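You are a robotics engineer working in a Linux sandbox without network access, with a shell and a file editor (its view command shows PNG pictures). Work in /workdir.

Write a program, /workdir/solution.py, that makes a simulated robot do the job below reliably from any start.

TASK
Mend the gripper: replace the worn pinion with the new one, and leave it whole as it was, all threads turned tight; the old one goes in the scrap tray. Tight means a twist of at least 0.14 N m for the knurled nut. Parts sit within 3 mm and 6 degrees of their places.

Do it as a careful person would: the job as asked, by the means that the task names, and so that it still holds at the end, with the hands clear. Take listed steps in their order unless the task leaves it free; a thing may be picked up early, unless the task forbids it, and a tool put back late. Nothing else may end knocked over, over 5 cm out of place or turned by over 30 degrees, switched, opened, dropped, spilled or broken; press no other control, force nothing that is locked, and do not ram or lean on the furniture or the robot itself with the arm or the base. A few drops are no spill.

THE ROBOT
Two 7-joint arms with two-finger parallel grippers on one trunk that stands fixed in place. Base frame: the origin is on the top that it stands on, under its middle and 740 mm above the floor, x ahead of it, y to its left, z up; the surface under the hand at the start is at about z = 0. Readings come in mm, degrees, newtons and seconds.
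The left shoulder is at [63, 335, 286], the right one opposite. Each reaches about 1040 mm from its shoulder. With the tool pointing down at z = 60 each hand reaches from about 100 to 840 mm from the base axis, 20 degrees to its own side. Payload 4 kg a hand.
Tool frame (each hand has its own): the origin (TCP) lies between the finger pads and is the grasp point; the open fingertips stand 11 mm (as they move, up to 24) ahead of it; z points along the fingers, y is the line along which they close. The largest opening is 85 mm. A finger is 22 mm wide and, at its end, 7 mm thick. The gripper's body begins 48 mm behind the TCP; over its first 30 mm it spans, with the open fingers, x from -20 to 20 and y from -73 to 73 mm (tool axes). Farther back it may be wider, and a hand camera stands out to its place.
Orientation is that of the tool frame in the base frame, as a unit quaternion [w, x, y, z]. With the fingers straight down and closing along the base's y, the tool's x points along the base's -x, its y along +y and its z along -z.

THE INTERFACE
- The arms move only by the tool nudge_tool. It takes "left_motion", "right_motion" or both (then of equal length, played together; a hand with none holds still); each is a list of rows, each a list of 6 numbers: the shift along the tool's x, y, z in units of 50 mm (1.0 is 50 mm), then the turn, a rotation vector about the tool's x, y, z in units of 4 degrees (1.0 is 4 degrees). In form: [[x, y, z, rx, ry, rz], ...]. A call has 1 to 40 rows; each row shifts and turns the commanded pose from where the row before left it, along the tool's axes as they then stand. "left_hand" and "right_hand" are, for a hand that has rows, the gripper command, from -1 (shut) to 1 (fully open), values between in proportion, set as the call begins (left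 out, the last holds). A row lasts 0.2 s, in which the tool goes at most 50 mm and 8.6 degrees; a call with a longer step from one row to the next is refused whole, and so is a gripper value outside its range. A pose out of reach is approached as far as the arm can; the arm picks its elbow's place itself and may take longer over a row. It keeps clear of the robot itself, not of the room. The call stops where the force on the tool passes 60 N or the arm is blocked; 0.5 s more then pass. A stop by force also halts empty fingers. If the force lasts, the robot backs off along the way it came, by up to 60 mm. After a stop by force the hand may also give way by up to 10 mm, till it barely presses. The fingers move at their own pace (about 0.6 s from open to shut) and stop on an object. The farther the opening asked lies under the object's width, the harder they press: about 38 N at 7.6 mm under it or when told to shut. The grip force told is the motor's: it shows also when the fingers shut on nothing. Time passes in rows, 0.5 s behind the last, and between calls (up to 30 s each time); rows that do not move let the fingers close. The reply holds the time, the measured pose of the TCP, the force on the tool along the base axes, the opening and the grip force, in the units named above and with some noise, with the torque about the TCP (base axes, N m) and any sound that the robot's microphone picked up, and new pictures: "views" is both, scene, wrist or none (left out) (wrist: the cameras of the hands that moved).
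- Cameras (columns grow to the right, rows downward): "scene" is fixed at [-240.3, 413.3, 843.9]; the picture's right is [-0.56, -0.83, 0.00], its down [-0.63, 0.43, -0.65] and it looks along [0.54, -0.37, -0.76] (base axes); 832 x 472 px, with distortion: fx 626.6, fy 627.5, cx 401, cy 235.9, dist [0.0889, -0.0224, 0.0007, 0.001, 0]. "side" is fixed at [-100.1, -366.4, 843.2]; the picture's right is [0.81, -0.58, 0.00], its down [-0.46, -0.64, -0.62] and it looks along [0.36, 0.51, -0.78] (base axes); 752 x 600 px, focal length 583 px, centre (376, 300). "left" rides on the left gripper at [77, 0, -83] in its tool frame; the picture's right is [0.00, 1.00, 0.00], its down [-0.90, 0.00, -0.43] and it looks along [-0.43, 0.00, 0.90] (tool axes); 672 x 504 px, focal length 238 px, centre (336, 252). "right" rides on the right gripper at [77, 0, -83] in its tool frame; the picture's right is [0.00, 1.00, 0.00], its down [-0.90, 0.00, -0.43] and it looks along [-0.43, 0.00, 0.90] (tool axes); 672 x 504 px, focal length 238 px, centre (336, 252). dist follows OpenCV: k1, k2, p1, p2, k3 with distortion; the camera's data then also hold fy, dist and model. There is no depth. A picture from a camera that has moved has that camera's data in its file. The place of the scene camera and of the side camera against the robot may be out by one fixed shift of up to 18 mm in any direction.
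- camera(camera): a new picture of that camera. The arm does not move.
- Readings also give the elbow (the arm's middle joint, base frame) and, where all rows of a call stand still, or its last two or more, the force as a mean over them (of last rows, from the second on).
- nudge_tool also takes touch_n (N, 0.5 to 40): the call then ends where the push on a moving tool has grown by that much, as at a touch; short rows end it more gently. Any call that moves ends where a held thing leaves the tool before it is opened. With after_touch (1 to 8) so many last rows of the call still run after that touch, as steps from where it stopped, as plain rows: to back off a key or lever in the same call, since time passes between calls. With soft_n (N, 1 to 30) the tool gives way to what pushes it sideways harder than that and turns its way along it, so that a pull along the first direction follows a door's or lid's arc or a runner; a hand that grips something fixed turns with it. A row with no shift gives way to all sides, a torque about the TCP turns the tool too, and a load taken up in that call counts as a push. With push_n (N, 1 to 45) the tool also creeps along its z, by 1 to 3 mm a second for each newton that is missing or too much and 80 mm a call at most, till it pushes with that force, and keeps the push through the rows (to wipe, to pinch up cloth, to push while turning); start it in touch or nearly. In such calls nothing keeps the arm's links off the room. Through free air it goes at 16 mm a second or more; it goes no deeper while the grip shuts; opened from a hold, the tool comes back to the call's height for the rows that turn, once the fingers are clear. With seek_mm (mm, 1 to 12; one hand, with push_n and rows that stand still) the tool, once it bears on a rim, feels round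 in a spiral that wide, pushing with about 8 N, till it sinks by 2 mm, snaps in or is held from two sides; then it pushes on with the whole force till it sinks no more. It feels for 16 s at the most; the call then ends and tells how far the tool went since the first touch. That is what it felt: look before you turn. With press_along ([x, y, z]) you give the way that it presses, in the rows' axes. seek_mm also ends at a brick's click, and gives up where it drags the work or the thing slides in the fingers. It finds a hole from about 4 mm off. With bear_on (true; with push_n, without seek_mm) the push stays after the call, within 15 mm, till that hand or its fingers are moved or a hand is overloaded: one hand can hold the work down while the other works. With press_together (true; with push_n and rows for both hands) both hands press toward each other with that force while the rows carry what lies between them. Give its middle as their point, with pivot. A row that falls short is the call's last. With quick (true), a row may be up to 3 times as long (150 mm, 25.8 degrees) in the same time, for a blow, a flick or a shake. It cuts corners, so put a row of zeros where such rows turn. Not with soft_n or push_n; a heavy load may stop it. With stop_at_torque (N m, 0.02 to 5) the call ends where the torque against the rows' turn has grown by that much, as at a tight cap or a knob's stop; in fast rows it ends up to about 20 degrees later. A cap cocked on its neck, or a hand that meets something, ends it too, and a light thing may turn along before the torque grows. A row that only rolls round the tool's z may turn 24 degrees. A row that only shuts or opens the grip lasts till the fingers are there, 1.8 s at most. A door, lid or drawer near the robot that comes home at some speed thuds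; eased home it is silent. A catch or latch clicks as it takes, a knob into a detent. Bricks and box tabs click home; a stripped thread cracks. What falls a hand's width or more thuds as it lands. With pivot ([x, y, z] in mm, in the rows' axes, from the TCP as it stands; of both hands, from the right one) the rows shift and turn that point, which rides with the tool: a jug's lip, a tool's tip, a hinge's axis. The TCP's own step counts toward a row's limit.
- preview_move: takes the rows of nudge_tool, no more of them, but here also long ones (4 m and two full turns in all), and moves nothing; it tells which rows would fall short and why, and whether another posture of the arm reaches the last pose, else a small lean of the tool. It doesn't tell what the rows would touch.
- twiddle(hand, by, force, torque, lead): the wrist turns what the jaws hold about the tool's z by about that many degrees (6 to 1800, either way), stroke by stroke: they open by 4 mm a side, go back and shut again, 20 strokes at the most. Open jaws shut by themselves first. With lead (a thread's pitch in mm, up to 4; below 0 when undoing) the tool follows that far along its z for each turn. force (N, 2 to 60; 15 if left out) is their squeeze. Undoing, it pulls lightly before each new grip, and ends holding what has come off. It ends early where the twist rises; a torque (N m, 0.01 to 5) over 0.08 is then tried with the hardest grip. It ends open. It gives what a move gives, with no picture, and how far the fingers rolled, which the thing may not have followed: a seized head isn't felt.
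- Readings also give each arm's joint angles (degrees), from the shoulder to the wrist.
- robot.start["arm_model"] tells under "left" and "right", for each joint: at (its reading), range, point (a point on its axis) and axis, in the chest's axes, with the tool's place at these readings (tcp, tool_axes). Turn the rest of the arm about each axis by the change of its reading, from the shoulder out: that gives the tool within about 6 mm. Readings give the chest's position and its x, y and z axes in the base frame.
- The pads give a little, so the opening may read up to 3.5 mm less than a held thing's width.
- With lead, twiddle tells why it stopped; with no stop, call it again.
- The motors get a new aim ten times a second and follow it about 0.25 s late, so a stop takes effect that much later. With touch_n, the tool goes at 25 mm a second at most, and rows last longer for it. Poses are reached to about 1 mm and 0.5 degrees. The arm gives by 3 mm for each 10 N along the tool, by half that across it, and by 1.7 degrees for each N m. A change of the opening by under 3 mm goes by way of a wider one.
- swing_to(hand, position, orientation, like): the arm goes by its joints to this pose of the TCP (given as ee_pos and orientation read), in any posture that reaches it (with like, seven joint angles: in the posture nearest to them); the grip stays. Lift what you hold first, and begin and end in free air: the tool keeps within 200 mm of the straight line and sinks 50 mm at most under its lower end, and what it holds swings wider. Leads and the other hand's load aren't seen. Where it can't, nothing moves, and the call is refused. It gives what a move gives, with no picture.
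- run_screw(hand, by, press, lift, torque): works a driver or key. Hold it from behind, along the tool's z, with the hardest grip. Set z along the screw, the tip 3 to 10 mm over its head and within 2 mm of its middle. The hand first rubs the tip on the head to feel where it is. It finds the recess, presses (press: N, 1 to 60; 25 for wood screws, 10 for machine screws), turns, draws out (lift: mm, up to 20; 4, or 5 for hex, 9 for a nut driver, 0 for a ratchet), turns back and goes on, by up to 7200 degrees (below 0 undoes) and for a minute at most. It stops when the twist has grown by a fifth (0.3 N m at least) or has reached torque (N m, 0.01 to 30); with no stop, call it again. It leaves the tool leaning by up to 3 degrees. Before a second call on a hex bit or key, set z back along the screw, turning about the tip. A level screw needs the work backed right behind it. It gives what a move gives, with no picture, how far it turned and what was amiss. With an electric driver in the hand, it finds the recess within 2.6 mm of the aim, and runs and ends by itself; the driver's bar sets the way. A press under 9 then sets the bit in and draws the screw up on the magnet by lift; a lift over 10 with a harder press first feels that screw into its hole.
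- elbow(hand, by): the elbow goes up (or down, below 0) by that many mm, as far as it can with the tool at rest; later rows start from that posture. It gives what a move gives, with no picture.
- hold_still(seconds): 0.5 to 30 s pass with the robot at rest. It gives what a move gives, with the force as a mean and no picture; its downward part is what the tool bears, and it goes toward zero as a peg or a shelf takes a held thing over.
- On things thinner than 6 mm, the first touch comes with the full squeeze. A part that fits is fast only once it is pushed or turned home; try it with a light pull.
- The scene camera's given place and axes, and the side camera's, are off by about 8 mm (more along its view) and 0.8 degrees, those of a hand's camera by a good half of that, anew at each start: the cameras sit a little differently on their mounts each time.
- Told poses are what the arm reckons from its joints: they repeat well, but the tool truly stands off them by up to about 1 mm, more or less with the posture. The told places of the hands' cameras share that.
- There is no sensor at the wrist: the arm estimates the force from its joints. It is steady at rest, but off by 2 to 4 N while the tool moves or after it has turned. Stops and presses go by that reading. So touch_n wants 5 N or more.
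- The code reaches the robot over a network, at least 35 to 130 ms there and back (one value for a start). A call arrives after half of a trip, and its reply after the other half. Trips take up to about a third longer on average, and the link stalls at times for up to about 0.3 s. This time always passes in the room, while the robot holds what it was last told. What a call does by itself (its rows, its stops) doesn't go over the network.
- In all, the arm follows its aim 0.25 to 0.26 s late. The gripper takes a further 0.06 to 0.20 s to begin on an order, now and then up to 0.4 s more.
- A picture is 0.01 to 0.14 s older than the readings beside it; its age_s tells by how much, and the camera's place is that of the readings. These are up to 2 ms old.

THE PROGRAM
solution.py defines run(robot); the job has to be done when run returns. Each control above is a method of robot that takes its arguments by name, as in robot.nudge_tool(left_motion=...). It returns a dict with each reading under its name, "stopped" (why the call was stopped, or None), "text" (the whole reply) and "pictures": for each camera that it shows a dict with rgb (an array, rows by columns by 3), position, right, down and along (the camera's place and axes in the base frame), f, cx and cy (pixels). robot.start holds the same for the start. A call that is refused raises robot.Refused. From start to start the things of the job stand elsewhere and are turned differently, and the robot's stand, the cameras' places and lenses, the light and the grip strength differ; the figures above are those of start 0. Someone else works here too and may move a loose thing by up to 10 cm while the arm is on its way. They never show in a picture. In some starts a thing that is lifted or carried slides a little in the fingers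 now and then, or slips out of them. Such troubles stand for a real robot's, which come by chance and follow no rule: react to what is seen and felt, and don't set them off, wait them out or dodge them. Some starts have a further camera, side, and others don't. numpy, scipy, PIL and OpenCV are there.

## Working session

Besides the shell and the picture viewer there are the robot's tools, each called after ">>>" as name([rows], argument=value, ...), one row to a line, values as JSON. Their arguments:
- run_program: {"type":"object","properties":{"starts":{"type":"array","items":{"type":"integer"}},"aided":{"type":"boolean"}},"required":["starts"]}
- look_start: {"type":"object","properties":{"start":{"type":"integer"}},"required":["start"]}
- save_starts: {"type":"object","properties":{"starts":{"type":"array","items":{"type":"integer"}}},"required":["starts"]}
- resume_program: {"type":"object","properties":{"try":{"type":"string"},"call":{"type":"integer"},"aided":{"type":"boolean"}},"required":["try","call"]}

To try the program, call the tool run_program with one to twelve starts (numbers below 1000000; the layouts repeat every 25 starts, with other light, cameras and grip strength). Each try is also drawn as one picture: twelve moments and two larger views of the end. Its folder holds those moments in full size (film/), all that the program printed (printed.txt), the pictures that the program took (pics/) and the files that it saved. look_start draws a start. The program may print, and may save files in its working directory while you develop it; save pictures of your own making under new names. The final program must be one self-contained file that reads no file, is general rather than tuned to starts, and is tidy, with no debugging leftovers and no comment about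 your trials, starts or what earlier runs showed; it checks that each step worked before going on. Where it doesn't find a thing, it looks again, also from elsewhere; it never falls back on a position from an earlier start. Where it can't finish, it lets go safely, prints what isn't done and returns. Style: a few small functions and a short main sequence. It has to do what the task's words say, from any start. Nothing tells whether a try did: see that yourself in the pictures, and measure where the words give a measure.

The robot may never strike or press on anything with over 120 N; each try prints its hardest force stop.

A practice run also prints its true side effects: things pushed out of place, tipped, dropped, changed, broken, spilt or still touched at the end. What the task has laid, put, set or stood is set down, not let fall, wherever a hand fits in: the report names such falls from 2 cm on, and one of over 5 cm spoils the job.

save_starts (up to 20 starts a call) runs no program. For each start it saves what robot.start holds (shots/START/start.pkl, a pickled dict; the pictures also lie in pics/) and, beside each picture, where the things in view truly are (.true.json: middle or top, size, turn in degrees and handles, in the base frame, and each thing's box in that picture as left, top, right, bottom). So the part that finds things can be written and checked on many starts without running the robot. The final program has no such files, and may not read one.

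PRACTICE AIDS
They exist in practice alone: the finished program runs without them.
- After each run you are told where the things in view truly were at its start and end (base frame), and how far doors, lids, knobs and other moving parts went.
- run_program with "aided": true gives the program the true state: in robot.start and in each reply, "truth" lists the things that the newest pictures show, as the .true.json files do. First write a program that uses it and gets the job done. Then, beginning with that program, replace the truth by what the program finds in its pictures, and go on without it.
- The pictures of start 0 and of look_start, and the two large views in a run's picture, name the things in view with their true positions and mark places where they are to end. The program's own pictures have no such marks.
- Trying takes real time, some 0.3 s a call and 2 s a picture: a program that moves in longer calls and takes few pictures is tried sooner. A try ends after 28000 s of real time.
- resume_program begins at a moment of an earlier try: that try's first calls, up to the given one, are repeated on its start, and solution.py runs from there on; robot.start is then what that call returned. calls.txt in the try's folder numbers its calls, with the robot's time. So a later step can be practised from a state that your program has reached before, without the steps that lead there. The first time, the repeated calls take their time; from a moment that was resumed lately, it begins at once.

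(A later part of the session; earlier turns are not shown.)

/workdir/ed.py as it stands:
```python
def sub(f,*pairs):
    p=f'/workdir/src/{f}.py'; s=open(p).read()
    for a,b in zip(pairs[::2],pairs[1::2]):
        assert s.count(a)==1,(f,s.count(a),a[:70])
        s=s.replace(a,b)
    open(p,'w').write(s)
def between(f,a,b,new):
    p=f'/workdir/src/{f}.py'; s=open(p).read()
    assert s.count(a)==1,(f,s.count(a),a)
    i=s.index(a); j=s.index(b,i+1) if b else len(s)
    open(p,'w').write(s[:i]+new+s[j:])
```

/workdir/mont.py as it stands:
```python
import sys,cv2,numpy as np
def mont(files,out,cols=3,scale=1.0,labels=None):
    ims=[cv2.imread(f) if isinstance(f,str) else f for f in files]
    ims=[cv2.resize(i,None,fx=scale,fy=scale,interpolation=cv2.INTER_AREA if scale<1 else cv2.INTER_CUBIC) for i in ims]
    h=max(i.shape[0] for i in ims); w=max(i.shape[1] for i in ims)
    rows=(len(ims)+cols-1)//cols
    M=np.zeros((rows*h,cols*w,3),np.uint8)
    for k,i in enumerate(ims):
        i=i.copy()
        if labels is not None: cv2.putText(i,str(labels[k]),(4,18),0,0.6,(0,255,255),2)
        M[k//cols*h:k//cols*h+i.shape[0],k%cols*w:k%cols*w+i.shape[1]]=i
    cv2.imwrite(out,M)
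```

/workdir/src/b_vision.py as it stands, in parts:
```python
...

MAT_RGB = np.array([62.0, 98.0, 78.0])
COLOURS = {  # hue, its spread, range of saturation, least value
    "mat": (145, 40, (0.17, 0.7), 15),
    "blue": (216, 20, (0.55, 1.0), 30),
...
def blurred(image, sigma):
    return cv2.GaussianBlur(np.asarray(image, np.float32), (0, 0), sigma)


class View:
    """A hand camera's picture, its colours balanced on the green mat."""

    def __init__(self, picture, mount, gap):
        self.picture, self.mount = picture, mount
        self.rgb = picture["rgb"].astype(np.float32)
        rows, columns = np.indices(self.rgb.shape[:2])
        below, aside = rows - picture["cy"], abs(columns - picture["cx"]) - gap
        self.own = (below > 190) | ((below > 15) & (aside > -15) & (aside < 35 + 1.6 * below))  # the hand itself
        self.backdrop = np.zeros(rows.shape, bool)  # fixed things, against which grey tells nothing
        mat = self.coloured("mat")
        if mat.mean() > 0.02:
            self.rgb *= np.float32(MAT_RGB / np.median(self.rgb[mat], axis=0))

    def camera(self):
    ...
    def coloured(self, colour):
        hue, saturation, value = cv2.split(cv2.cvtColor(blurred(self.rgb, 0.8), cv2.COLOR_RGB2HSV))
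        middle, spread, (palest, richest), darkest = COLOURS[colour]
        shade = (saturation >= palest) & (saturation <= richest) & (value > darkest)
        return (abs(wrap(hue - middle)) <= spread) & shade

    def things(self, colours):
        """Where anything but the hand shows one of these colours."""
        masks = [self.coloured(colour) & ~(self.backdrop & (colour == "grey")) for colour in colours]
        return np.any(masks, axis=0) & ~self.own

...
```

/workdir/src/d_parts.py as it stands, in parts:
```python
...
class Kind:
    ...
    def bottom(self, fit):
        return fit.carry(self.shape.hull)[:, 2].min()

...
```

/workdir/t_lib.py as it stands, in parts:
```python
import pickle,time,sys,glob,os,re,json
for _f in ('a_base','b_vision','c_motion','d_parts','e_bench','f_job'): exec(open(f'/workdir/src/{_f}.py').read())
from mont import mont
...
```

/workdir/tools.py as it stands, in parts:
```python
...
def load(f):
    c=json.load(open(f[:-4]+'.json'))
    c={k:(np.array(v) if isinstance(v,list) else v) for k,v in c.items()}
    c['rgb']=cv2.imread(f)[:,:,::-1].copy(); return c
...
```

View /workdir/m_casts.png

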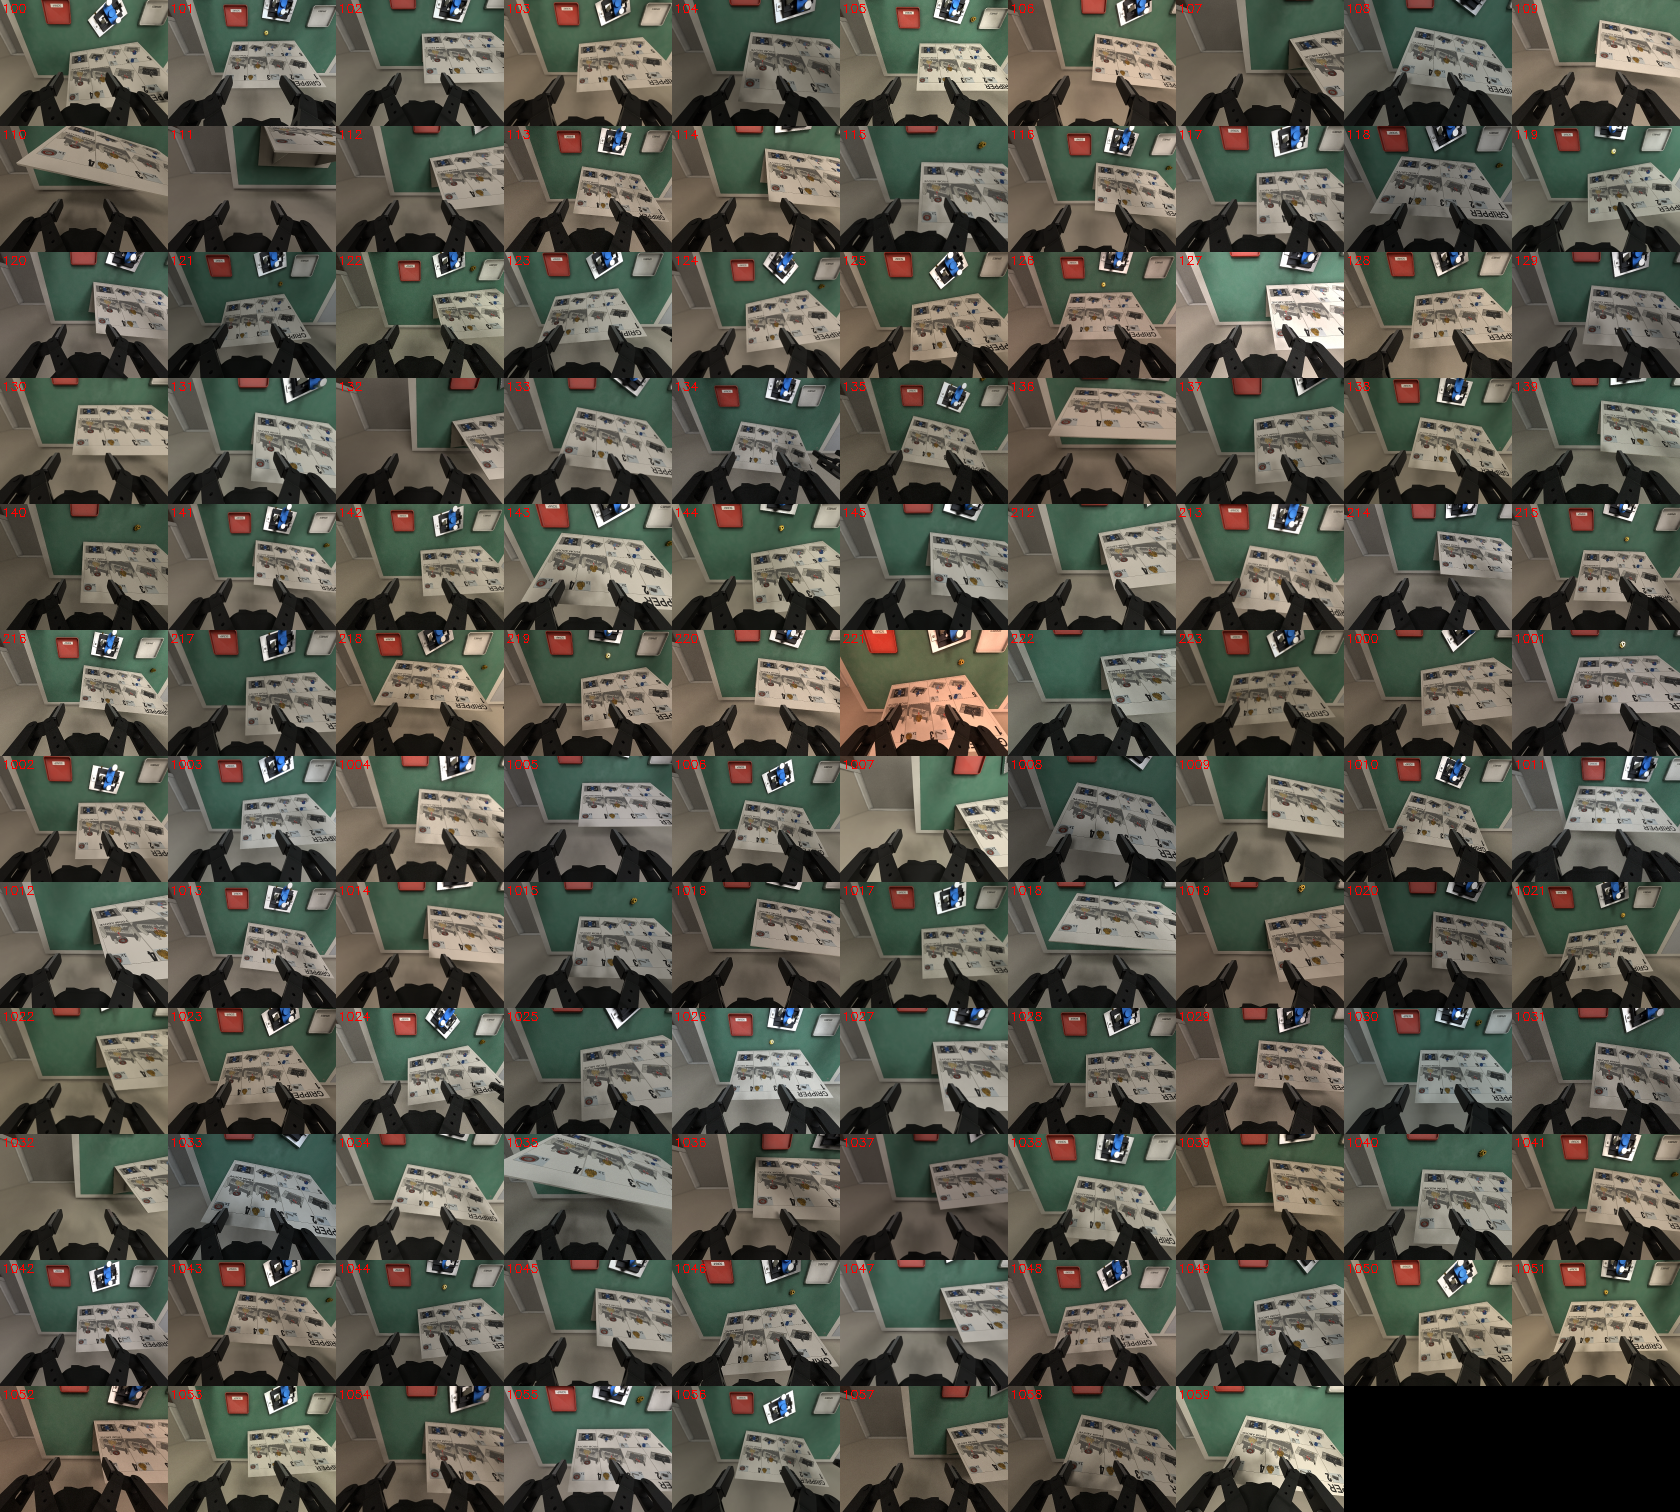

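```bash
cd /workdir; cat > t_bal2.py <<'E'
from t_lib import *
fs=pickle.load(open('t_fs.pkl','rb'))
rows=[]
def hsv(c): return cv2.cvtColor(np.float32(c).reshape(1,1,3),cv2.COLOR_RGB2HSV).ravel()
for (s,side),f in sorted(fs.items()):
    rgb=cv2.imread(f)[:,:,::-1].astype(np.float32)
    b=blurred(rgb,2)
    palm=rgb[252+215:, 336-50:336+50].reshape(-1,3).mean(axis=0)
    pre=b*(palm.mean()/palm)
    h,sa,v=cv2.split(cv2.cvtColor(np.float32(pre),cv2.COLOR_RGB2HSV))
    g=(h>75)&(h<200)&(sa>0.17)&(v>25); g[420:]=0
    if g.mean()<0.03: continue
    m=np.median(b[g],axis=0)
    rows.append((s,side=='left',*palm,*hsv(m),*hsv(m*palm.mean()/palm),g.mean()))
rows=np.array(rows); print(len(rows))
for i,n in enumerate('pR pG pB rawH rawS rawV preH preS preV'.split()):
    print(n,np.percentile(rows[:,2+i],[0,1,5,50,95,99,100]))
print(rows[np.argsort(rows[:,5])[:6]]); print(rows[np.argsort(-rows[:,5])[:4]]); print(rows[np.argsort(rows[:,6])[:4]])
E
python t_bal2.py
```

```text
292
pR [ 10.53  11.54  13.5   19.85  55.71 107.71 130.75]
pG [ 10.92  11.31  13.18  19.22  50.35 100.18 115.37]
pB [  8.94   9.77  10.91  16.94  43.83  83.07 100.7 ]
rawH [ 69.77 109.76 120.63 141.42 154.07 160.46 163.09]
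rawS [0.22 0.23 0.25 0.29 0.34 0.36 0.37]
rawV [ 54.12  64.36  70.56  87.29 107.19 121.47 138.36]
preH [152.9  154.84 158.25 165.43 175.39 182.13 186.27]
preS [0.26 0.27 0.28 0.31 0.34 0.35 0.36]
preV [ 53.91  62.3   67.76  84.89 103.79 119.86 136.19]
[[ 221.      0.     31.06   21.6    15.31   69.77    0.29   99.01  179.59    0.34  103.86    0.36]
 [ 128.      1.     28.9    21.93   15.47   87.38    0.3    94.68  178.22    0.35   95.43    0.24]
 [   4.      1.     22.16   18.83   14.36  108.71    0.26   88.96  175.23    0.33   87.15    0.27]
 [ 144.      1.     23.72   20.66   15.93  109.87    0.26   84.1   172.44    0.32   81.84    0.15]
 [  19.      0.     18.96   17.26   12.15  110.05    0.27  103.99  186.27    0.32  100.47    0.3 ]
 [1052.      0.     17.6    14.17   10.71  110.31    0.24   82.73  181.34    0.36   83.34    0.26]]
[[1033.      0.     13.55   15.26   15.27  163.09    0.36   83.57  158.07    0.28   80.45    0.25]
 [1031.      1.     18.22   20.94   20.95  161.72    0.35  102.71  154.84    0.26   98.28    0.27]
 [  12.      1.     18.92   20.71   21.19  161.4     0.34   94.83  152.9     0.28   92.83    0.25]
 [1026.      1.     18.78   20.72   20.82  160.36    0.35   96.7   154.79    0.28   93.84    0.23]]
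[[126.     0.    19.91  16.71  13.85 120.31   0.22  83.12 170.44   0.34  83.7    0.25]
 [  7.     0.    26.62  23.04  19.29 119.56   0.22  98.15 167.58   0.32  97.9    0.15]
 [ 61.     0.    20.91  17.46  14.66 116.09   0.22  66.56 166.62   0.34  67.38   0.12]
 [106.     0.    67.02  57.62  47.52 118.83   0.23 100.32 168.16   0.33  99.91   0.22]]
```

```bash
cd /workdir; cat > t_bal3.py <<'E'
from t_lib import *
fs=pickle.load(open('t_fs.pkl','rb'))
files=[f for _,f in sorted(fs.items())]
rnd=np.random.default_rng(0)
more=[f for f in sorted(glob.glob('runs/03[01]_*/pics/*_[lr]*t.png'))]
files+=list(rnd.choice(more,300,replace=False))
def hsv(c): return cv2.cvtColor(np.float32(c).reshape(1,1,3),cv2.COLOR_RGB2HSV).ravel()
res={}
for f in files:
    rgb=cv2.imread(f)[:,:,::-1].astype(np.float32); j=json.load(open(f[:-4]+'.json'))
    r,c=np.indices(rgb.shape[:2]); below=r-j['cy']
    b=blurred(rgb,2)
    h,sa,v=cv2.split(cv2.cvtColor(b,cv2.COLOR_RGB2HSV))
    g=(h>62)&(h<190)&(sa>0.2)&(v>35); g[420:]=0
    if g.mean()<0.03: print('no mat',f); continue
    m=np.median(b[g],axis=0)
    for name,reg,q in (('b190 q25',below>190,25),('b190 q40',below>190,40),('b150 q25',below>150,25),('b190 q15',below>190,15)):
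        px=b[reg]; s=px.sum(axis=1); palm=px[s<=np.percentile(s,q)].mean(axis=0)
        res.setdefault(name,[]).append((*hsv(m*palm.mean()/palm),*(palm/palm.mean()),palm.mean()))
for n,r in res.items():
    r=np.array(r); print(n,len(r))
    for i,k in enumerate('H S V r g b lvl'.split()): print('  ',k,np.percentile(r[:,i],[0,1,5,50,95,99,100]))
E
time python t_bal3.py
```

```text
b190 q25 592
   H [159.23 161.38 166.46 176.74 188.96 192.67 194.89]
   S [0.22 0.26 0.29 0.33 0.39 0.42 0.49]
   V [ 54.56  63.42  69.83  84.91 104.33 116.57 136.9 ]
   r [0.93 0.96 1.   1.1  1.22 1.27 1.52]
   g [0.9  0.99 1.01 1.04 1.08 1.1  1.14]
   b [0.58 0.71 0.75 0.85 0.95 0.99 1.03]
   lvl [ 6.14  6.7   7.67 11.24 16.12 18.54 23.96]
b190 q40 592
   H [157.75 159.86 163.84 173.52 186.2  190.39 192.42]
   S [0.22 0.26 0.28 0.32 0.37 0.39 0.43]
   V [ 54.67  63.44  69.65  84.54 104.21 114.02 136.95]
   r [0.93 0.95 0.99 1.09 1.2  1.24 1.47]
   g [0.91 0.99 1.01 1.04 1.08 1.09 1.13]
   b [0.62 0.73 0.77 0.87 0.96 1.   1.03]
   lvl [ 7.7   8.49  9.63 13.84 19.59 22.01 26.79]
b150 q25 592
   H [158.92 159.92 164.66 174.96 187.45 191.44 193.29]
   S [0.23 0.27 0.29 0.33 0.38 0.41 0.47]
   V [ 54.7   63.51  69.7   84.81 104.51 114.16 137.14]
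   r [0.93 0.96 1.   1.1  1.21 1.26 1.51]
   g [0.9  0.99 1.01 1.04 1.07 1.09 1.13]
   b [0.59 0.72 0.76 0.86 0.95 1.   1.03]
   lvl [ 6.23  7.26  8.18 12.1  17.29 19.56 24.42]
b190 q15 592
   H [159.37 162.98 168.55 179.69 190.72 193.66 197.72]
   S [0.19 0.26 0.28 0.34 0.41 0.44 0.52]
   V [ 54.52  63.79  70.24  85.21 105.08 116.93 136.53]
   r [0.91 0.96 1.   1.12 1.23 1.3  1.56]
   g [0.89 0.98 1.01 1.04 1.08 1.11 1.15]
   b [0.55 0.69 0.74 0.84 0.94 0.98 1.03]
   lvl [ 4.72  5.12  6.02  9.17 13.6  16.11 21.2 ]
real	0m42.918s
user	0m41.511s
sys	0m1.603s
```

```bash
cd /workdir; cp -r src src_v4; cat > e30.py <<'E'
from ed import *
sub('b_vision','''MAT_RGB = np.array([62.0, 98.0, 78.0])
''','''MAT_RGB = np.array([62.0, 98.0, 78.0])
HAND_TINT = np.array([1.07, 1.05, 0.88])  # of the hand's dark body, in the light in which the mat looks like that
''','''    """A hand camera's picture, its colours balanced on the green mat."""
''','''    """A hand camera's picture, its colours balanced roughly on the hand itself and then on the green mat."""
''','''        self.rgb = picture["rgb"].astype(np.float32)
        rows, columns = np.indices(self.rgb.shape[:2])
''','''        rows, columns = np.indices(picture["rgb"].shape[:2])
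''','''        mat = self.coloured("mat")
        if mat.mean() > 0.02:
            self.rgb *= np.float32(MAT_RGB / np.median(self.rgb[mat], axis=0))
''','''        bottom = blurred(picture["rgb"], 2)[below > 190]
        body = bottom[bottom.sum(axis=1) <= np.percentile(bottom.sum(axis=1), 40)].mean(axis=0) + 0.01
        self.balance(HAND_TINT * body.mean() / body)
        mat = self.coloured("mat")
        if mat.mean() > 0.02:
            self.balance(MAT_RGB / np.median(picture["rgb"][mat], axis=0))

    def balance(self, gains):
        self.rgb = np.float32(self.picture["rgb"] * gains)
        self.white = float(255 * gains.min())  # from here on a channel may be burnt out
''','''        hue, saturation, value = cv2.split(cv2.cvtColor(blurred(self.rgb, 0.8), cv2.COLOR_RGB2HSV))
''','''        image = blurred(np.minimum(self.rgb, self.white), 0.8)
        hue, saturation, value = cv2.split(cv2.cvtColor(image, cv2.COLOR_RGB2HSV))
''')
E
python e30.py; cat > t_bal4.py <<'E'
from t_lib import *
fs=pickle.load(open('t_fs.pkl','rb'))
files=[f for _,f in sorted(fs.items())][::2]
rnd=np.random.default_rng(0)
more=[f for f in sorted(glob.glob('runs/03[01]_*/pics/*_[lr]*t.png'))]
files+=list(rnd.choice(more,150,replace=False))
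def hsv(c): return cv2.cvtColor(np.float32(c).reshape(1,1,3),cv2.COLOR_RGB2HSV).ravel()
rows=[]
ob=View.balance
def bal(self,g):
    self.gs=getattr(self,'gs',[])+[g]; ob(self,g)
View.balance=bal
for f in files:
    j=json.load(open(f[:-4]+'.json')); rgb=cv2.imread(f)[:,:,::-1]
    v=View(dict(j,rgb=rgb),np.zeros(6),70)
    if len(v.gs)<2: print('no mat',f); continue
    row=[*hsv(MAT_RGB/v.gs[1]*v.gs[0]),v.coloured('mat').mean(),v.white]
    for cast in ((0.75,1,1.3),(1,1.2,1),(1.1,0.85,1.1),(1.3,1,0.75)):
        w=View(dict(j,rgb=np.uint8(np.clip(rgb*np.array(cast)+0.5,0,255))),np.zeros(6),70)
        row.append(np.abs(np.log(w.gs[-1]*cast/v.gs[-1])).max())
    rows.append(row)
rows=np.array(rows)
for i,k in enumerate('H S V share white blue green magenta orange'.split()): print('  ',k,np.percentile(rows[:,i],[0,1,5,50,95,99,100]))
E
time python t_bal4.py
cat > t_bal5.py <<'E'
from t_lib import *
out=[]
for f in ['runs/031_start221/pics/013_right.png','runs/031_start221/pics/020_right.png']+glob.glob('runs/*_start128/pics/*_left.png')[2:3]:
    j=json.load(open(f[:-4]+'.json')); rgb=cv2.imread(f)[:,:,::-1]
    v=View(dict(j,rgb=rgb),np.zeros(6),70)
    m=np.zeros(rgb.shape,np.uint8)
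    for c,col in (('mat',(0,90,0)),('grey',(200,200,200)),('brown',(130,70,0)),('blue',(0,0,255)),('red',(255,0,0)),('gold',(255,255,0))): m[v.things([c])]=col
    out.append(np.hstack([rgb,np.uint8(np.clip(v.rgb,0,255)),m])[:,:,::-1])
cv2.imwrite('m_bal.png',cv2.resize(np.vstack(out),None,fx=.75,fy=.75,interpolation=cv2.INTER_AREA))
E
python t_bal5.py
```

```text
   H [123.2  128.56 133.02 141.74 154.79 160.52 170.79]
   S [0.22 0.25 0.28 0.31 0.34 0.36 0.39]
   V [ 64.67  66.45  72.06  88.56 109.02 115.79 133.13]
   share [0.13 0.15 0.18 0.29 0.54 0.59 0.63]
   white [161.33 190.15 202.69 255.   315.84 344.08 361.64]
   blue [0.   0.   0.   0.01 0.01 0.02 0.03]
   green [0.   0.   0.   0.   0.   0.01 0.02]
   magenta [0.   0.   0.   0.01 0.01 0.01 0.02]
   orange [0.   0.   0.   0.01 0.01 0.01 0.02]
real	1m53.124s
user	1m52.671s
sys	0m1.673s
```

View /workdir/m_bal.png

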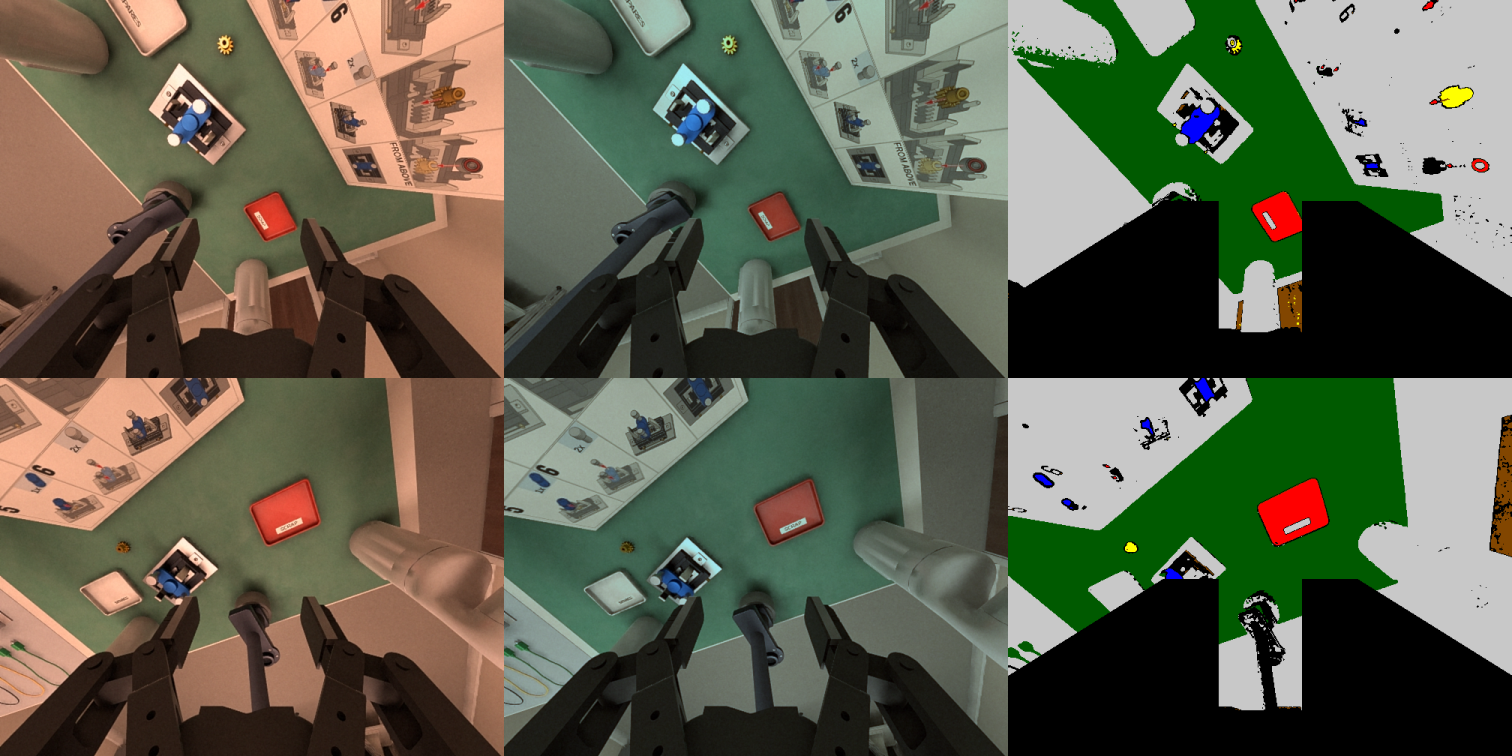

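```bash
cd /workdir; cat src/f_job.py
```

```text
# ---------------------------------------------------------------- taking and setting down

def seat_of(bench, piece):
    return Fit(bench.housing.carry(np.array([piece.stud * STUD, 0, piece.kind.seat])), bench.housing.axes)


def is_mounted(bench, piece):
    """Whether the piece stands on its axle or stud, home or not."""
    seat = seat_of(bench, piece).place
    return piece.fit.tilt < 10 and apart(piece.fit.place, seat) < 3 and piece.fit.place[2] > seat[2] - 3


def working_yaw(bench, kind):
    easy = bench.hands["right"].easy_yaw(bench.housing.place)
    return easy + min((wrap(bench.housing.yaw + side * kind.slant - easy, 180) for side in (-1, 1)), key=abs)


def square_grasp(kind, place, yaw):
    return pose_at(place + UP * (FINGERTIP - kind.hold), yaw)


def upright_pitch(axis):
    """The pitch of the hand at which this direction of the tool frame points up; 0 if it runs from finger to finger."""
    return np.degrees(np.arctan2(axis[0], -axis[2])) * (abs(axis[1]) < 0.7)


def beyond_range(pitch):
    return abs(pitch - np.clip(pitch, *PITCH_RANGE))


def deepest_grip(piece, handle, axes, floor):
    """Where the fingertips of a hand so turned cover most of the handle's core, and how much they lack (0 to 3)."""
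    core, width = handle.core, handle.span
    tips = core.mean(axis=0) + np.mgrid[-12:13:2, 0:1, -5:10].reshape(3, -1).T @ axes.T
    fingers = np.vstack([hand_points(gap)[0] for gap in (width + PLAY, handle.width)])
    fingers = tips[:, None] + (fingers - FINGERTIP * UP) @ axes.T
    blocked = (fingers[..., 2] < np.maximum(floor(fingers), piece.kind.bottom(piece.fit) + 1.4)).any(axis=1)
    gap = width + (3 if abs(axes[:, 1] @ piece.fit.axes[:, 2]) < 0.2 else PLAY)
    pads = [(x, side * gap / 2, z) for x in range(-11, 12, 2) for side in (-1, 1) for z in (0, -5, -10, -15)]
    for rise, margin in itertools.product((0, 7, 14), (-1.5, 1.5)):  # on their way down they must pass its wider parts
        passing = (tips[:, None] + pads @ axes.T + rise * UP - piece.fit.place) @ piece.fit.axes
        blocked |= piece.kind.shape.holds(passing + margin * UP).any(axis=1)
    x, _, z = ((core - tips[:, None]) @ axes).T
    lacks = 3 - np.clip(np.minimum(11 - abs(x), -z), 0, 3).mean(axis=0) * ~blocked
    best = np.argmin(lacks + 0.02 * abs(x.mean(axis=0)) - 0.001 * z.mean(axis=0))
    return tips[best], lacks[best]


def grasps(bench, piece, handle):
    """Poses that take a loose piece, with costs that favour a deep, square grip from which it can be stood up."""
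    relief = ndimage.maximum_filter(bench.relief(), 2)
    for yaw, pitch in itertools.product(handle.yaws, PITCHES):
        axes = tool_axes(pose_at(piece.middle, yaw, pitch))
        tip, lack = deepest_grip(piece, handle, axes, lambda points: bench.standing_at(points, relief) + 1)
        pose, axis = pose_at(tip - FINGERTIP * axes[:, 2], yaw, pitch), piece.fit.axes[:, 2] @ axes
        level = upright_pitch(axis)
        effort = 0.3 * abs(level) + beyond_range(level) + 30 * (beyond_range(level) > STEADY) + 100 * abs(axis[1])
        if lack < 2.5:
            yield pose, 5 * lack + effort + 25 * sum(np.abs(wrap(pose - miss)).max() < 25 for _, miss in piece.misses)


def close_on(bench, piece, pose, width):
    """Go down round the piece and grip it."""
    hand = bench.hand
    if hand.feel_to(pose[2], step=4, force=8) > pose[2] + 2.5:
        raise Mishap("the fingers met something on their way down")
    axes, gap = tool_axes(pose), hand.set_gap(width - 9)
    askew = 0.2 < abs(axes[:, 1] @ piece.fit.axes[:, 2]) < 0.8
    if not -4 < gap - width < (5 if askew else 1.7):
        raise Mishap("the fingers did not close on it")
    bench.width = max(width, gap)
    bench.grip = Fit((piece.fit.place - hand.read("ee_pos")) @ axes, axes.T @ piece.fit.axes)
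    bench.grip.place[1] -= bench.grip.carry(-UP * piece.kind.height / 2)[1]  # the fingers centre it


def is_held(bench):
    hand = bench.hand
    return bench.load and hand.read("finger_force") > 5 and -4 < hand.read("finger_gap") - bench.width < 2.2


def check_grip(bench):
    if not is_held(bench):
        raise Mishap("it is no longer in the fingers")


def lift(bench, piece, by):
    """Raise the gripped piece slowly and make sure that it came along."""
    bench.load, piece.seated = piece, False
    goal = bench.hand.aim[2] + by
    if bench.hand.feel_to(goal, step=4, force=15) < goal - 3:
        bench.load = None
        raise Mishap("it is stuck")
    check_grip(bench)


def let_go(bench):
    """Open the fingers a little and draw them up."""
    hand, bench.load = bench.hand, None
    hand.set_gap(max(hand.read("finger_gap") + 10, 26))
    hand.move([raised(hand.aim, min(45, max(0, 330 - hand.aim[2])))], step=15)


def take_out(bench, piece):
    """Lift a piece off the axle or the studs."""
    pose = bench.hand.unwound(square_grasp(piece.kind, piece.fit.place, working_yaw(bench, piece.kind)))
    if not bench.travel(pose, piece.kind.width + 9, hover=piece.kind.hold + 12):
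        raise Trouble("the housing is out of reach")
    close_on(bench, piece, pose, piece.kind.width)
    lift(bench, piece, piece.kind.lead + 6)


def pick_up(bench, piece):
    ways = [(handle, *zip(*options)) for handle in piece.handles() if (options := list(grasps(bench, piece, handle)))]
    bench.upset |= apart(piece.middle, bench.housing.place) < 60
    for handle, poses, costs in sorted(ways, key=lambda way: min(way[2])):
        for hand in bench.hands_for(piece.middle):
            bench.use(hand)
            pose = bench.reach(poses, handle.span + PLAY, hover=26, costs=np.array(costs), target=piece)
            if pose is not None:
                piece.misses.append((piece.fit, pose))
                close_on(bench, piece, pose, handle.width)
                lift(bench, piece, 20)
                return piece.misses.clear()
    raise Mishap("the hands cannot get at it")


def take(bench, piece):
    """Get a piece into the hand, off the housing or from wherever it lies."""
    if not piece.seated:
        locate(bench, piece)
    if is_mounted(bench, piece):
        bench.use(bench.hands["right"])
        (unscrew if piece.kind is NUT else take_out)(bench, piece)
    else:
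        pick_up(bench, piece)


def take_squarely(bench, piece):
    """Get a piece into the right hand, upright and from straight above; if need be, stand it somewhere better first."""
    for _ in range(5):
        take(bench, piece)
        if bench.hand.side == "right" and abs(bench.hand.aim[4]) < 3 and piece.fit.tilt < 1:
            return
        put_aside(bench)
    raise Mishap("it does not stand up")


def held_at(bench):
    pose = bench.hand.pose()
    return Fit(pose[:3] + tool_axes(pose) @ bench.grip.place, tool_axes(pose) @ bench.grip.axes)


def placings(bench, point, leans):
    """Poses that set the piece in the hand on the point: upright, or else on its side and handy for the next grasp."""
    yaws, pitch = YAWS, upright_pitch(bench.grip.axes[:, 2])
    if beyond_range(pitch) > STEADY:
        next_grasps = [pose_at(point + 28 * UP, yaw, PITCH_RANGE[0]) for yaw in YAWS]
        yaws = [pose[3] + 180 * (pitch < 0) for pose in bench.ranked(bench.hand, next_grasps, 36)[:12]] or YAWS
        pitch -= np.copysign(90, pitch)
    poses = np.array([pose_at(point, yaw, np.clip(pitch, *PITCH_RANGE) + lean) for yaw in yaws for lean in leans])
    hull, fingers = (points @ tool_axes(poses).mT for points in
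                     (bench.grip.carry(bench.load.kind.shape.hull), hand_points(bench.width)[0]))
    poses[:, :3] -= np.c_[hull[..., :2].mean(axis=1), np.hstack([hull, fingers])[..., 2].min(axis=1)]
    return poses


def set_down(bench, points, leans=(0,)):
    """Set the piece in the hand on the first of these points that it reaches."""
    hand, piece = bench.hand, bench.load
    for point in points:
        pose = bench.reach(placings(bench, point, leans), hover=18)
        if pose is not None:
            break
    else:
        raise Mishap("there is no place to set it down")
    check_grip(bench)
    if hand.feel_to(pose[2] - 6, force=5) > pose[2] + 2:  # an early stop may be the arm's own friction
        hand.feel_to(pose[2] - 6, force=5)
    note("set_down", piece.name, point, hand.aim[2] - pose[2])
    if hand.aim[2] > pose[2] + 10:
        bench.ground.bare[apart(bench.ground.points, point) < 20] = False
        raise Mishap("something is in the way")
    piece.fit = Fit(point + UP * piece.kind.height, turn(UP * held_at(bench).yaw))
    let_go(bench)
    if not seen_at(bench, piece, piece.fit, within=5):
        locate(bench, piece)


def free_spots(bench, piece):
    """Other bare places on the mat that the right hand reaches well, the roomiest and nearest to the housing first."""
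    points, heights = bench.ground.points, bench.heights()
    room = ndimage.distance_transform_edt(heights == 0) * Ground.CELL - piece.kind.radius
    headroom = ndimage.distance_transform_edt(heights < 100) * Ground.CELL
    room[apart(points, bench.hands["left"].base) < 170] = 0
    stretch = apart(points, bench.hands["right"].base)
    merit = (np.minimum(room, 35) + 0.3 * np.minimum(headroom, 110) + 0.2 * np.minimum(points[..., 0], 120)
             - 0.05 * apart(points, bench.housing.place))
    merit[(room < 5) | (stretch < 280) | (stretch > 620) | (apart(points, piece.middle) < 50)] = -np.inf
    for _ in range(20):
        spot = points[np.unravel_index(np.argmax(merit), merit.shape)]
        if np.isfinite(merit.max()):
            yield spot
        merit[apart(points, spot) < 50] = -np.inf


def put_aside(bench):
    set_down(bench, free_spots(bench, bench.load))


def free_hand(bench):
    """After a mishap: set down what the hand still holds, or keep in mind where it was lost, and draw back."""
    for _ in range(2):
        with contextlib.suppress(Mishap):
            if is_held(bench):
                return put_aside(bench)
    if is_held(bench):
        bench.hand.feel_to(FINGERTIP)
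    if bench.load:
        lost, piece = held_at(bench), bench.load
        below = bench.heights(without=piece)[bench.ground.cell(lost.place)]
        z = piece.kind.height + 0.6 * below * (below > Ground.CLUTTER)
        piece.fit, seat = Fit(at_height(lost.place, z), turn(UP * lost.yaw)), seat_of(bench, piece)
        if apart(lost.place, seat.place) < 8:
            piece.fit = Fit(seat.place + 3 * UP, seat.axes)
    let_go(bench)


# ---------------------------------------------------------------- fitting and screwing

def stands_on_teeth(piece, above_seat):
    return piece.kind is NEW_PINION and 6 < above_seat < 14


def slide_on(bench, piece, yaw, short=0.0):
    """Lower the piece on to its axle or stud, to `short` above its seat; returns how far it stays off that."""
    hand, seat, hover = bench.hand, seat_of(bench, piece), piece.kind.lead - short + 6
    pose = hand.unwound(pose_at(seat.place + short * UP, yaw))
    pose[:3] -= tool_axes(pose) @ bench.grip.place
    if not bench.travel(pose, hover=hover):
        raise Trouble("the housing is out of reach")
    check_grip(bench)
    hand.feel_to(pose[2] - 3)
    note("slide_on", piece.name, pose, hand.aim[2] - pose[2])
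    if hand.aim[2] > pose[2] + 1.5 and not stands_on_teeth(piece, hand.aim[2] - pose[2]):
        hand.play([STILL] * 3, push_n=7, seek_mm=3)
        hand.aim = hand.pose()
    for twist in (7, -7, 14):
        if stands_on_teeth(piece, hand.aim[2] - pose[2]):
            hand.move([raised(hand.aim, 3), raised(pose, 14) + [0, 0, 0, twist, 0, 0]])
            hand.feel_to(pose[2] - 3)
    check_grip(bench)
    if hand.aim[2] > pose[2] + min(piece.kind.lead / 3, 5):
        hand.move([raised(hand.aim, pose[2] + hover + 4 - hand.aim[2])], step=5)
        raise Mishap("it does not go on")
    piece.fit = seat
    return hand.aim[2] - pose[2]


def confirm_seated(bench, piece, in_doubt=False):
    seat = seat_of(bench, piece)
    if in_doubt or not seen_at(bench, piece, seat, within=1.6):
        locate(bench, piece)
        if np.abs(piece.fit.place - seat.place).max() > 2.2 or piece.fit.tilt > 6:
            raise Mishap("it does not sit home")
    piece.fit, piece.seated = seat, True


def centre_racks(bench):
    """Bring the racks back to their places by closing the fingers on each jaw."""
    bench.use(bench.hands["right"])
    for side in (-1, 1):
        top = bench.housing.carry(np.array([0, side * JAW, 73 + FINGERTIP]))
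        pose = bench.reach([pose_at(top, bench.housing.yaw + half_turn) for half_turn in (0, 180)], gap=36, hover=14)
        if pose is not None and bench.hand.feel_to(pose[2], force=8) < pose[2] + 2 and bench.hand.set_gap(0) < 3:
            raise Trouble("a rack has left its groove")
        let_go(bench)
    bench.upset = False


def stroke(hand, by, squeeze):
    """Grip the nut and roll the wrist."""
    if abs(hand.set_gap(NUT.width - squeeze) - NUT.width) > 3:
        raise Mishap("it is not between the fingers")
    hand.move([hand.aim + [0, 0, 0, by, 0, 0]])


def wind_back(hand, pose):
    hand.set_gap(NUT.width + 8)
    hand.move([hand.aim + [0, 0, 0, pose[3] - hand.aim[3], 0, 0], pose])


def comes_free(hand):
    """Pull a little at the gripped nut: the arm gives if the thread still holds."""
    start, aim = hand.read("ee_pos")[2], hand.aim
    hand.play(rows_between(aim, raised(aim, 5), 1.7) + [STILL])
    hand.aim = raised(aim, 5)
    note("pull", hand.read("ee_pos")[2] - start, hand.read("force"))
    if hand.read("ee_pos")[2] > start + 3:
        return True
    hand.move([aim])
    return False


def unscrew(bench, nut):
    """Turn a nut off its stud, stroke by stroke, and lift it."""
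    hand, undone = bench.hand, np.clip(nut.fit.place[2] - NUT.seat, 0, THREAD)
    pose = square_grasp(NUT, nut.fit.place, hand.easy_yaw(nut.fit.place))
    if not bench.travel(pose, NUT.width + 10, hover=NUT.hold + 10):
        raise Trouble("the housing is out of reach")
    pose[3] -= STROKE / 2
    hand.move([raised(pose, NUT.hold + 10)])
    close_on(bench, nut, pose, NUT.width)
    for turns in undone + np.arange(1, 16) * STROKE / 360:
        stroke(hand, STROKE, 9)
        if turns > THREAD and comes_free(hand):
            return lift(bench, nut, 10)
        wind_back(hand, raised(pose, min(turns, THREAD) - undone))
    raise Mishap("it does not come off")


def run_down(hand, seat):
    """Turn the nut that has been set on its stud down with a light grip, then tighten it."""
    start = square_grasp(NUT, seat.place + (THREAD - 0.3) * UP, hand.easy_yaw(seat.place) + STROKE / 2)
    hand.move([raised(start, -1.2) - [0, 0, 0, STROKE / 2, 0, 0]])
    stroke(hand, -STROKE / 2, 9)
    for turns in (np.arange(8) + 0.5) * STROKE / 360:
        wind_back(hand, raised(start, -turns))
        stroke(hand, -STROKE, 4)
    wind_back(hand, square_grasp(NUT, seat.place + UP, hand.easy_yaw(seat.place)))
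    for _ in range(2):
        hand.reply = hand.robot.twiddle(hand=hand.side, by=900, lead=1.0, torque=TIGHTENING)
        hand.aim = hand.pose()
        if "torque" in (hand.reply["stopped"] or ""):
            return
    raise Mishap("it does not come tight")


# ---------------------------------------------------------------- the job

def fetch(bench, piece):
    """Find the spare part, and bring it near if it is not well within the right hand's reach."""
    locate(bench, piece)
    if bench.hand.side == "left" or apart(piece.fit.place, bench.hands["right"].base) > 620:
        pick_up(bench, piece)
        put_aside(bench)


def take_off(bench, piece):
    """Park a piece on the mat, unless it has already come to lie there by itself."""
    if not piece.seated:
        locate(bench, piece)
    if bench.heights(without=piece)[bench.ground.cell(piece.hull)].any():
        take(bench, piece)
        put_aside(bench)


def scrap(bench, piece):
    tray = find_tray(bench)
    take(bench, piece)
    outward = heading(bearing_of(tray.place - bench.hand.base))
    set_down(bench, [at_height(tray.place, 4) + 18 * outward], leans=(0, -7, -14, -21))
    tray = find_tray(bench)
    note("in_tray", (piece.middle - tray.place) @ tray.axes)
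    if np.any(np.abs((piece.middle - tray.place) @ tray.axes) > np.array(TRAY) / 2 + [-2, -2, 4]):
        raise Mishap("it is not in the tray")


def fit_in(bench, piece):
    """Put a piece on the axle, its teeth or holes in line, and see that it is home."""
    if bench.upset:
        take_off(bench, piece)
        centre_racks(bench)
    take_squarely(bench, piece)
    yaw = working_yaw(bench, piece.kind)
    if piece.kind.period:
        lead = held_at(bench).yaw - bench.hand.pose()[3]
        ideal = yaw if piece.kind is NEW_PINION else bench.hand.easy_yaw(bench.housing.place)
        yaw = ideal + wrap(bench.housing.yaw - lead - ideal, piece.kind.period)
    left_over = slide_on(bench, piece, yaw)
    let_go(bench)
    confirm_seated(bench, piece, in_doubt=left_over > 1.8)


def screw_on(bench, nut):
    take_squarely(bench, nut)
    seat = seat_of(bench, nut)
    slide_on(bench, nut, bench.hand.easy_yaw(seat.place), short=THREAD - 0.3)
    bench.load = None
    run_down(bench.hand, seat)
    let_go(bench)
    confirm_seated(bench, nut)


def persist(bench, step, piece):
    """Do a step; after a mishap, look where the piece is now and begin the step again."""
    for _ in range(8):
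        try:
            return step(bench, piece)
        except (Mishap, bench.robot.Refused) as mishap:
            print(f"The {piece.name}: {mishap}.")
            note("MISHAP", piece.name, mishap)
            piece.seated = False
            bench.upset |= apart(bench.hand.aim, bench.housing.place) < 60
            with contextlib.suppress(Mishap, bench.robot.Refused):
                free_hand(bench)
    raise Trouble(f"the {piece.name} gives trouble again and again")


def run(robot):
    bench = Bench(robot)
    nuts = [Piece("first nut", NUT, stud=-1), Piece("second nut", NUT, stud=1)]
    bridge, bearing = Piece("bridge", BRIDGE), Piece("bearing", BEARING)
    worn, new = Piece("worn pinion", WORN_PINION), Piece("new pinion", NEW_PINION)
    bench.pieces = [*nuts, bridge, bearing, worn, new]
    steps = [(fetch, new), *((take_off, piece) for piece in (*nuts, bridge, bearing)), (scrap, worn),
             *((fit_in, piece) for piece in (new, bearing, bridge)), *((screw_on, nut) for nut in nuts)]
    try:
        survey(bench)
        for piece in (*nuts, bridge, bearing, worn):
            piece.fit, piece.seated = seat_of(bench, piece), True
        while steps:
            persist(bench, *steps[0])
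            steps.pop(0)
    except (Trouble, robot.Refused) as trouble:
        undone = ", ".join(f"{step.__name__.replace('_', ' ')} the {piece.name}" for step, piece in steps)
        print(f"Stopped, because {trouble}. Not done: {undone}.")
        with contextlib.suppress(Trouble, robot.Refused):
            free_hand(bench)
    with contextlib.suppress(Trouble, robot.Refused):
        bench.travel(bench.hand.home())
```

```bash
cd /workdir; cat src/c_motion.py; cat runs/031_start212/printed.txt | head -30
```

```text
# ---------------------------------------------------------------- hands
# A pose is (x, y, z, yaw, pitch, roll). With all angles at 0 the fingers point down and close
# along y, and the camera stands toward -x. A positive pitch leans the wrist away from the camera.

FINGERTIP = 23.0  # ahead of the TCP
CAMERA = np.array([77.0, 0.0, -83.0])  # in the tool frame
WRIST = 309.5  # behind the TCP
REACH = (258.0, 712.0)  # of the wrist from the shoulder
ROLL_RANGE = 125.0  # of the last joint, to either side


def pose_at(point, yaw, pitch=0.0):
    return np.array([*point, yaw, pitch, 0.0], float)


def raised(pose, by):
    return pose + [0, 0, by, 0, 0, 0]


def tool_axes(poses):
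    return Rotation.from_euler("ZYX", np.asarray(poses)[..., 3:], degrees=True).as_matrix() * [-1, 1, -1]


def rows_between(a, b, step=35.0, spin=8.0):
    """Rows of nudge_tool for a straight move from pose a to pose b."""
    change = b - a
    if np.allclose(np.delete(change, 3), 0) and np.allclose(a[4:], 0):
        spin = max(spin, 23.0)
    count = int(np.ceil(max(np.linalg.norm(change[:3]) / step, np.abs(change[3:]).sum() / spin, 1)))
    poses = a + np.outer(np.arange(count + 1) / count, change)
    axes = tool_axes(poses)
    shifts = np.einsum("nij,ni->nj", axes[:-1], np.diff(np.round(poses[:, :3] - a[:3], 1), axis=0))
    turns = Rotation.from_matrix(axes[:-1].mT @ axes[1:]).as_rotvec(degrees=True)
    return np.hstack([shifts / 50, turns / 4]).tolist()


class Hand:
    """One arm with its gripper and camera. `aim` is the commanded pose."""

    def __init__(self, robot, side):
        self.robot, self.side, self.reply = robot, side, robot.start
        self.outward = 1 if side == "left" else -1
        chest = np.array(robot.start["chest position"])
        self.base, self.shoulder = chest + np.array(robot.start["arm_model"][side]["point"][:2])
        self.mount = np.zeros(6)  # by how much the camera is shifted and turned from where it is said to be
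        self.aim = self.pose()

    def read(self, name):
        return np.array(self.reply[f"{self.side}_{name}"])

    def pose(self):
        axes = Rotation.from_quat(np.roll(self.read("orientation"), -1)).as_matrix() * [-1, 1, -1]
        return self.unwound(np.r_[self.read("ee_pos"), Rotation.from_matrix(axes).as_euler("ZYX", degrees=True)])

    def easy_yaw(self, point):
        """The yaw at which the last joint is in the middle of its range."""
        return bearing_of(np.asarray(point)[:3] - self.base) - 180

    def unwound(self, pose):
        easy = self.easy_yaw(pose)
        return np.r_[pose[:3], easy + wrap(pose[3] - easy), pose[4:]]

    def within_reach(self, pose):
        stretch = np.linalg.norm(pose[:3] - WRIST * tool_axes(pose)[:, 2] - self.shoulder)
        return REACH[0] < stretch < REACH[1] and abs(wrap(pose[3] - self.easy_yaw(pose))) <= ROLL_RANGE

    def can_follow(self, path):
        rows = [row for a, b in itertools.pairwise([self.aim, *path]) if not np.allclose(a, b)
                for row in rows_between(a, b, 400, 60)] or [STILL]
        return "fall short" not in self.robot.preview_move(**{f"{self.side}_motion": rows})["text"]

    def play(self, rows, gap=None, **options):
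        """Run the rows; returns why they were stopped, or None."""
        if gap is not None:
            options[f"{self.side}_hand"] = float(np.clip(gap / 42.5 - 1, -1, 1))
        self.reply = self.robot.nudge_tool(**{f"{self.side}_motion": rows}, **options)
        stopped = self.reply["stopped"]
        if stopped:
            self.aim = self.pose()
        if stopped and "left the tool" in stopped:
            raise Mishap("it slipped out of the fingers")
        return stopped

    def move(self, path, gap=None, step=35.0):
        """Go through free air along these poses, pausing where the way up or down meets the way across."""
        rows, upright = [], None
        for a, b in itertools.pairwise([self.aim, *path]):
            if not np.allclose(a, b):
                if rows and upright != (apart(a, b) < 1):
                    rows.append(STILL)
                rows += rows_between(a, b, step)
                upright = apart(a, b) < 1
        rows.append(STILL)
        stopped = any(self.play(rows[first:first + 40], gap) for first in range(0, len(rows), 40))
        if not stopped:
            self.aim = path[-1]
            self.settle(within=3)
        if stopped or np.abs(self.pose() - self.aim).max() > 5:
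            self.aim = self.pose()
            raise Mishap(f"the {self.side} hand did not get where it was sent")

    def settle(self, within=0.35):
        """Make up for what the arm falls a little short of its aim."""
        if within < np.abs(self.pose() - self.aim).max() < 20:
            self.play(rows_between(self.pose(), self.aim) + [STILL])

    def feel_to(self, z, step=2.0, force=6.0):
        """Move straight up or down to z, or till the hand meets something; returns the height reached."""
        goal = raised(self.aim, z - self.aim[2])
        stopped = self.play(rows_between(self.aim, goal, max(step, abs(z - self.aim[2]) / 39)), touch_n=force)
        reached = self.read("ee_pos")[2]
        self.aim = raised(goal, reached - z) if stopped else goal
        return reached

    def set_gap(self, gap):
        self.play([STILL], gap)
        return float(self.read("finger_gap"))

    def look(self):
        return View(self.robot.camera(camera=self.side)["pictures"][self.side], self.mount, self.read("finger_gap"))

    def raise_elbow(self):
        """The elbow wanders round the line from shoulder to wrist; bring it back to the top."""
        line = self.aim[:3] - WRIST * tool_axes(self.aim)[:, 2] - self.shoulder
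        arm = self.read("elbow") - self.shoulder
        arm, top = (np.cross(line, np.cross(vector, line)) / (line @ line) for vector in (arm, UP))
        top *= np.linalg.norm(arm) / np.linalg.norm(top)
        if angle_between(arm, top) > 20 + 0.3 * abs(self.aim[3] - self.easy_yaw(self.aim)):
            self.reply = self.robot.elbow(hand=self.side, by=float(top[2] - arm[2]))

    def is_flipped(self):
        """Whether a lean has bent the wrist through to its other side, where it cannot roll as planned."""
        twist, bend = self.read("joint angles")[4:6]
        return abs(twist) > 100 or bend < 0

    def swing_home(self):
        """From whatever posture, go high up to the arm's own side with the elbow up and the wrist unwound."""
        self.move([raised(self.aim, max(0, 350 - self.aim[2]))])
        home = self.home()
        azimuth = -self.outward * (home[3] + 180)
        quaternion = np.roll(Rotation.from_matrix(tool_axes(home)).as_quat(), 1)
        self.reply = self.robot.swing_to(hand=self.side, position=home[:3].tolist(), orientation=quaternion.tolist(),
                                         like=[float(azimuth), 0, 0, 95, 0, 85, 0])
        self.aim = self.pose() if self.reply["stopped"] else home

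    def home(self):
        point = at_height(self.base + [270, 130 * self.outward, 0], 360)
        return pose_at(point, self.easy_yaw(point))

The new pinion: it slipped out of the fingers.
The new pinion: the fingers met something on their way down.
The new pinion: the fingers met something on their way down.
The new pinion: the fingers met something on their way down.
The new pinion: the fingers met something on their way down.
The new pinion: the right hand did not get where it was sent.
```

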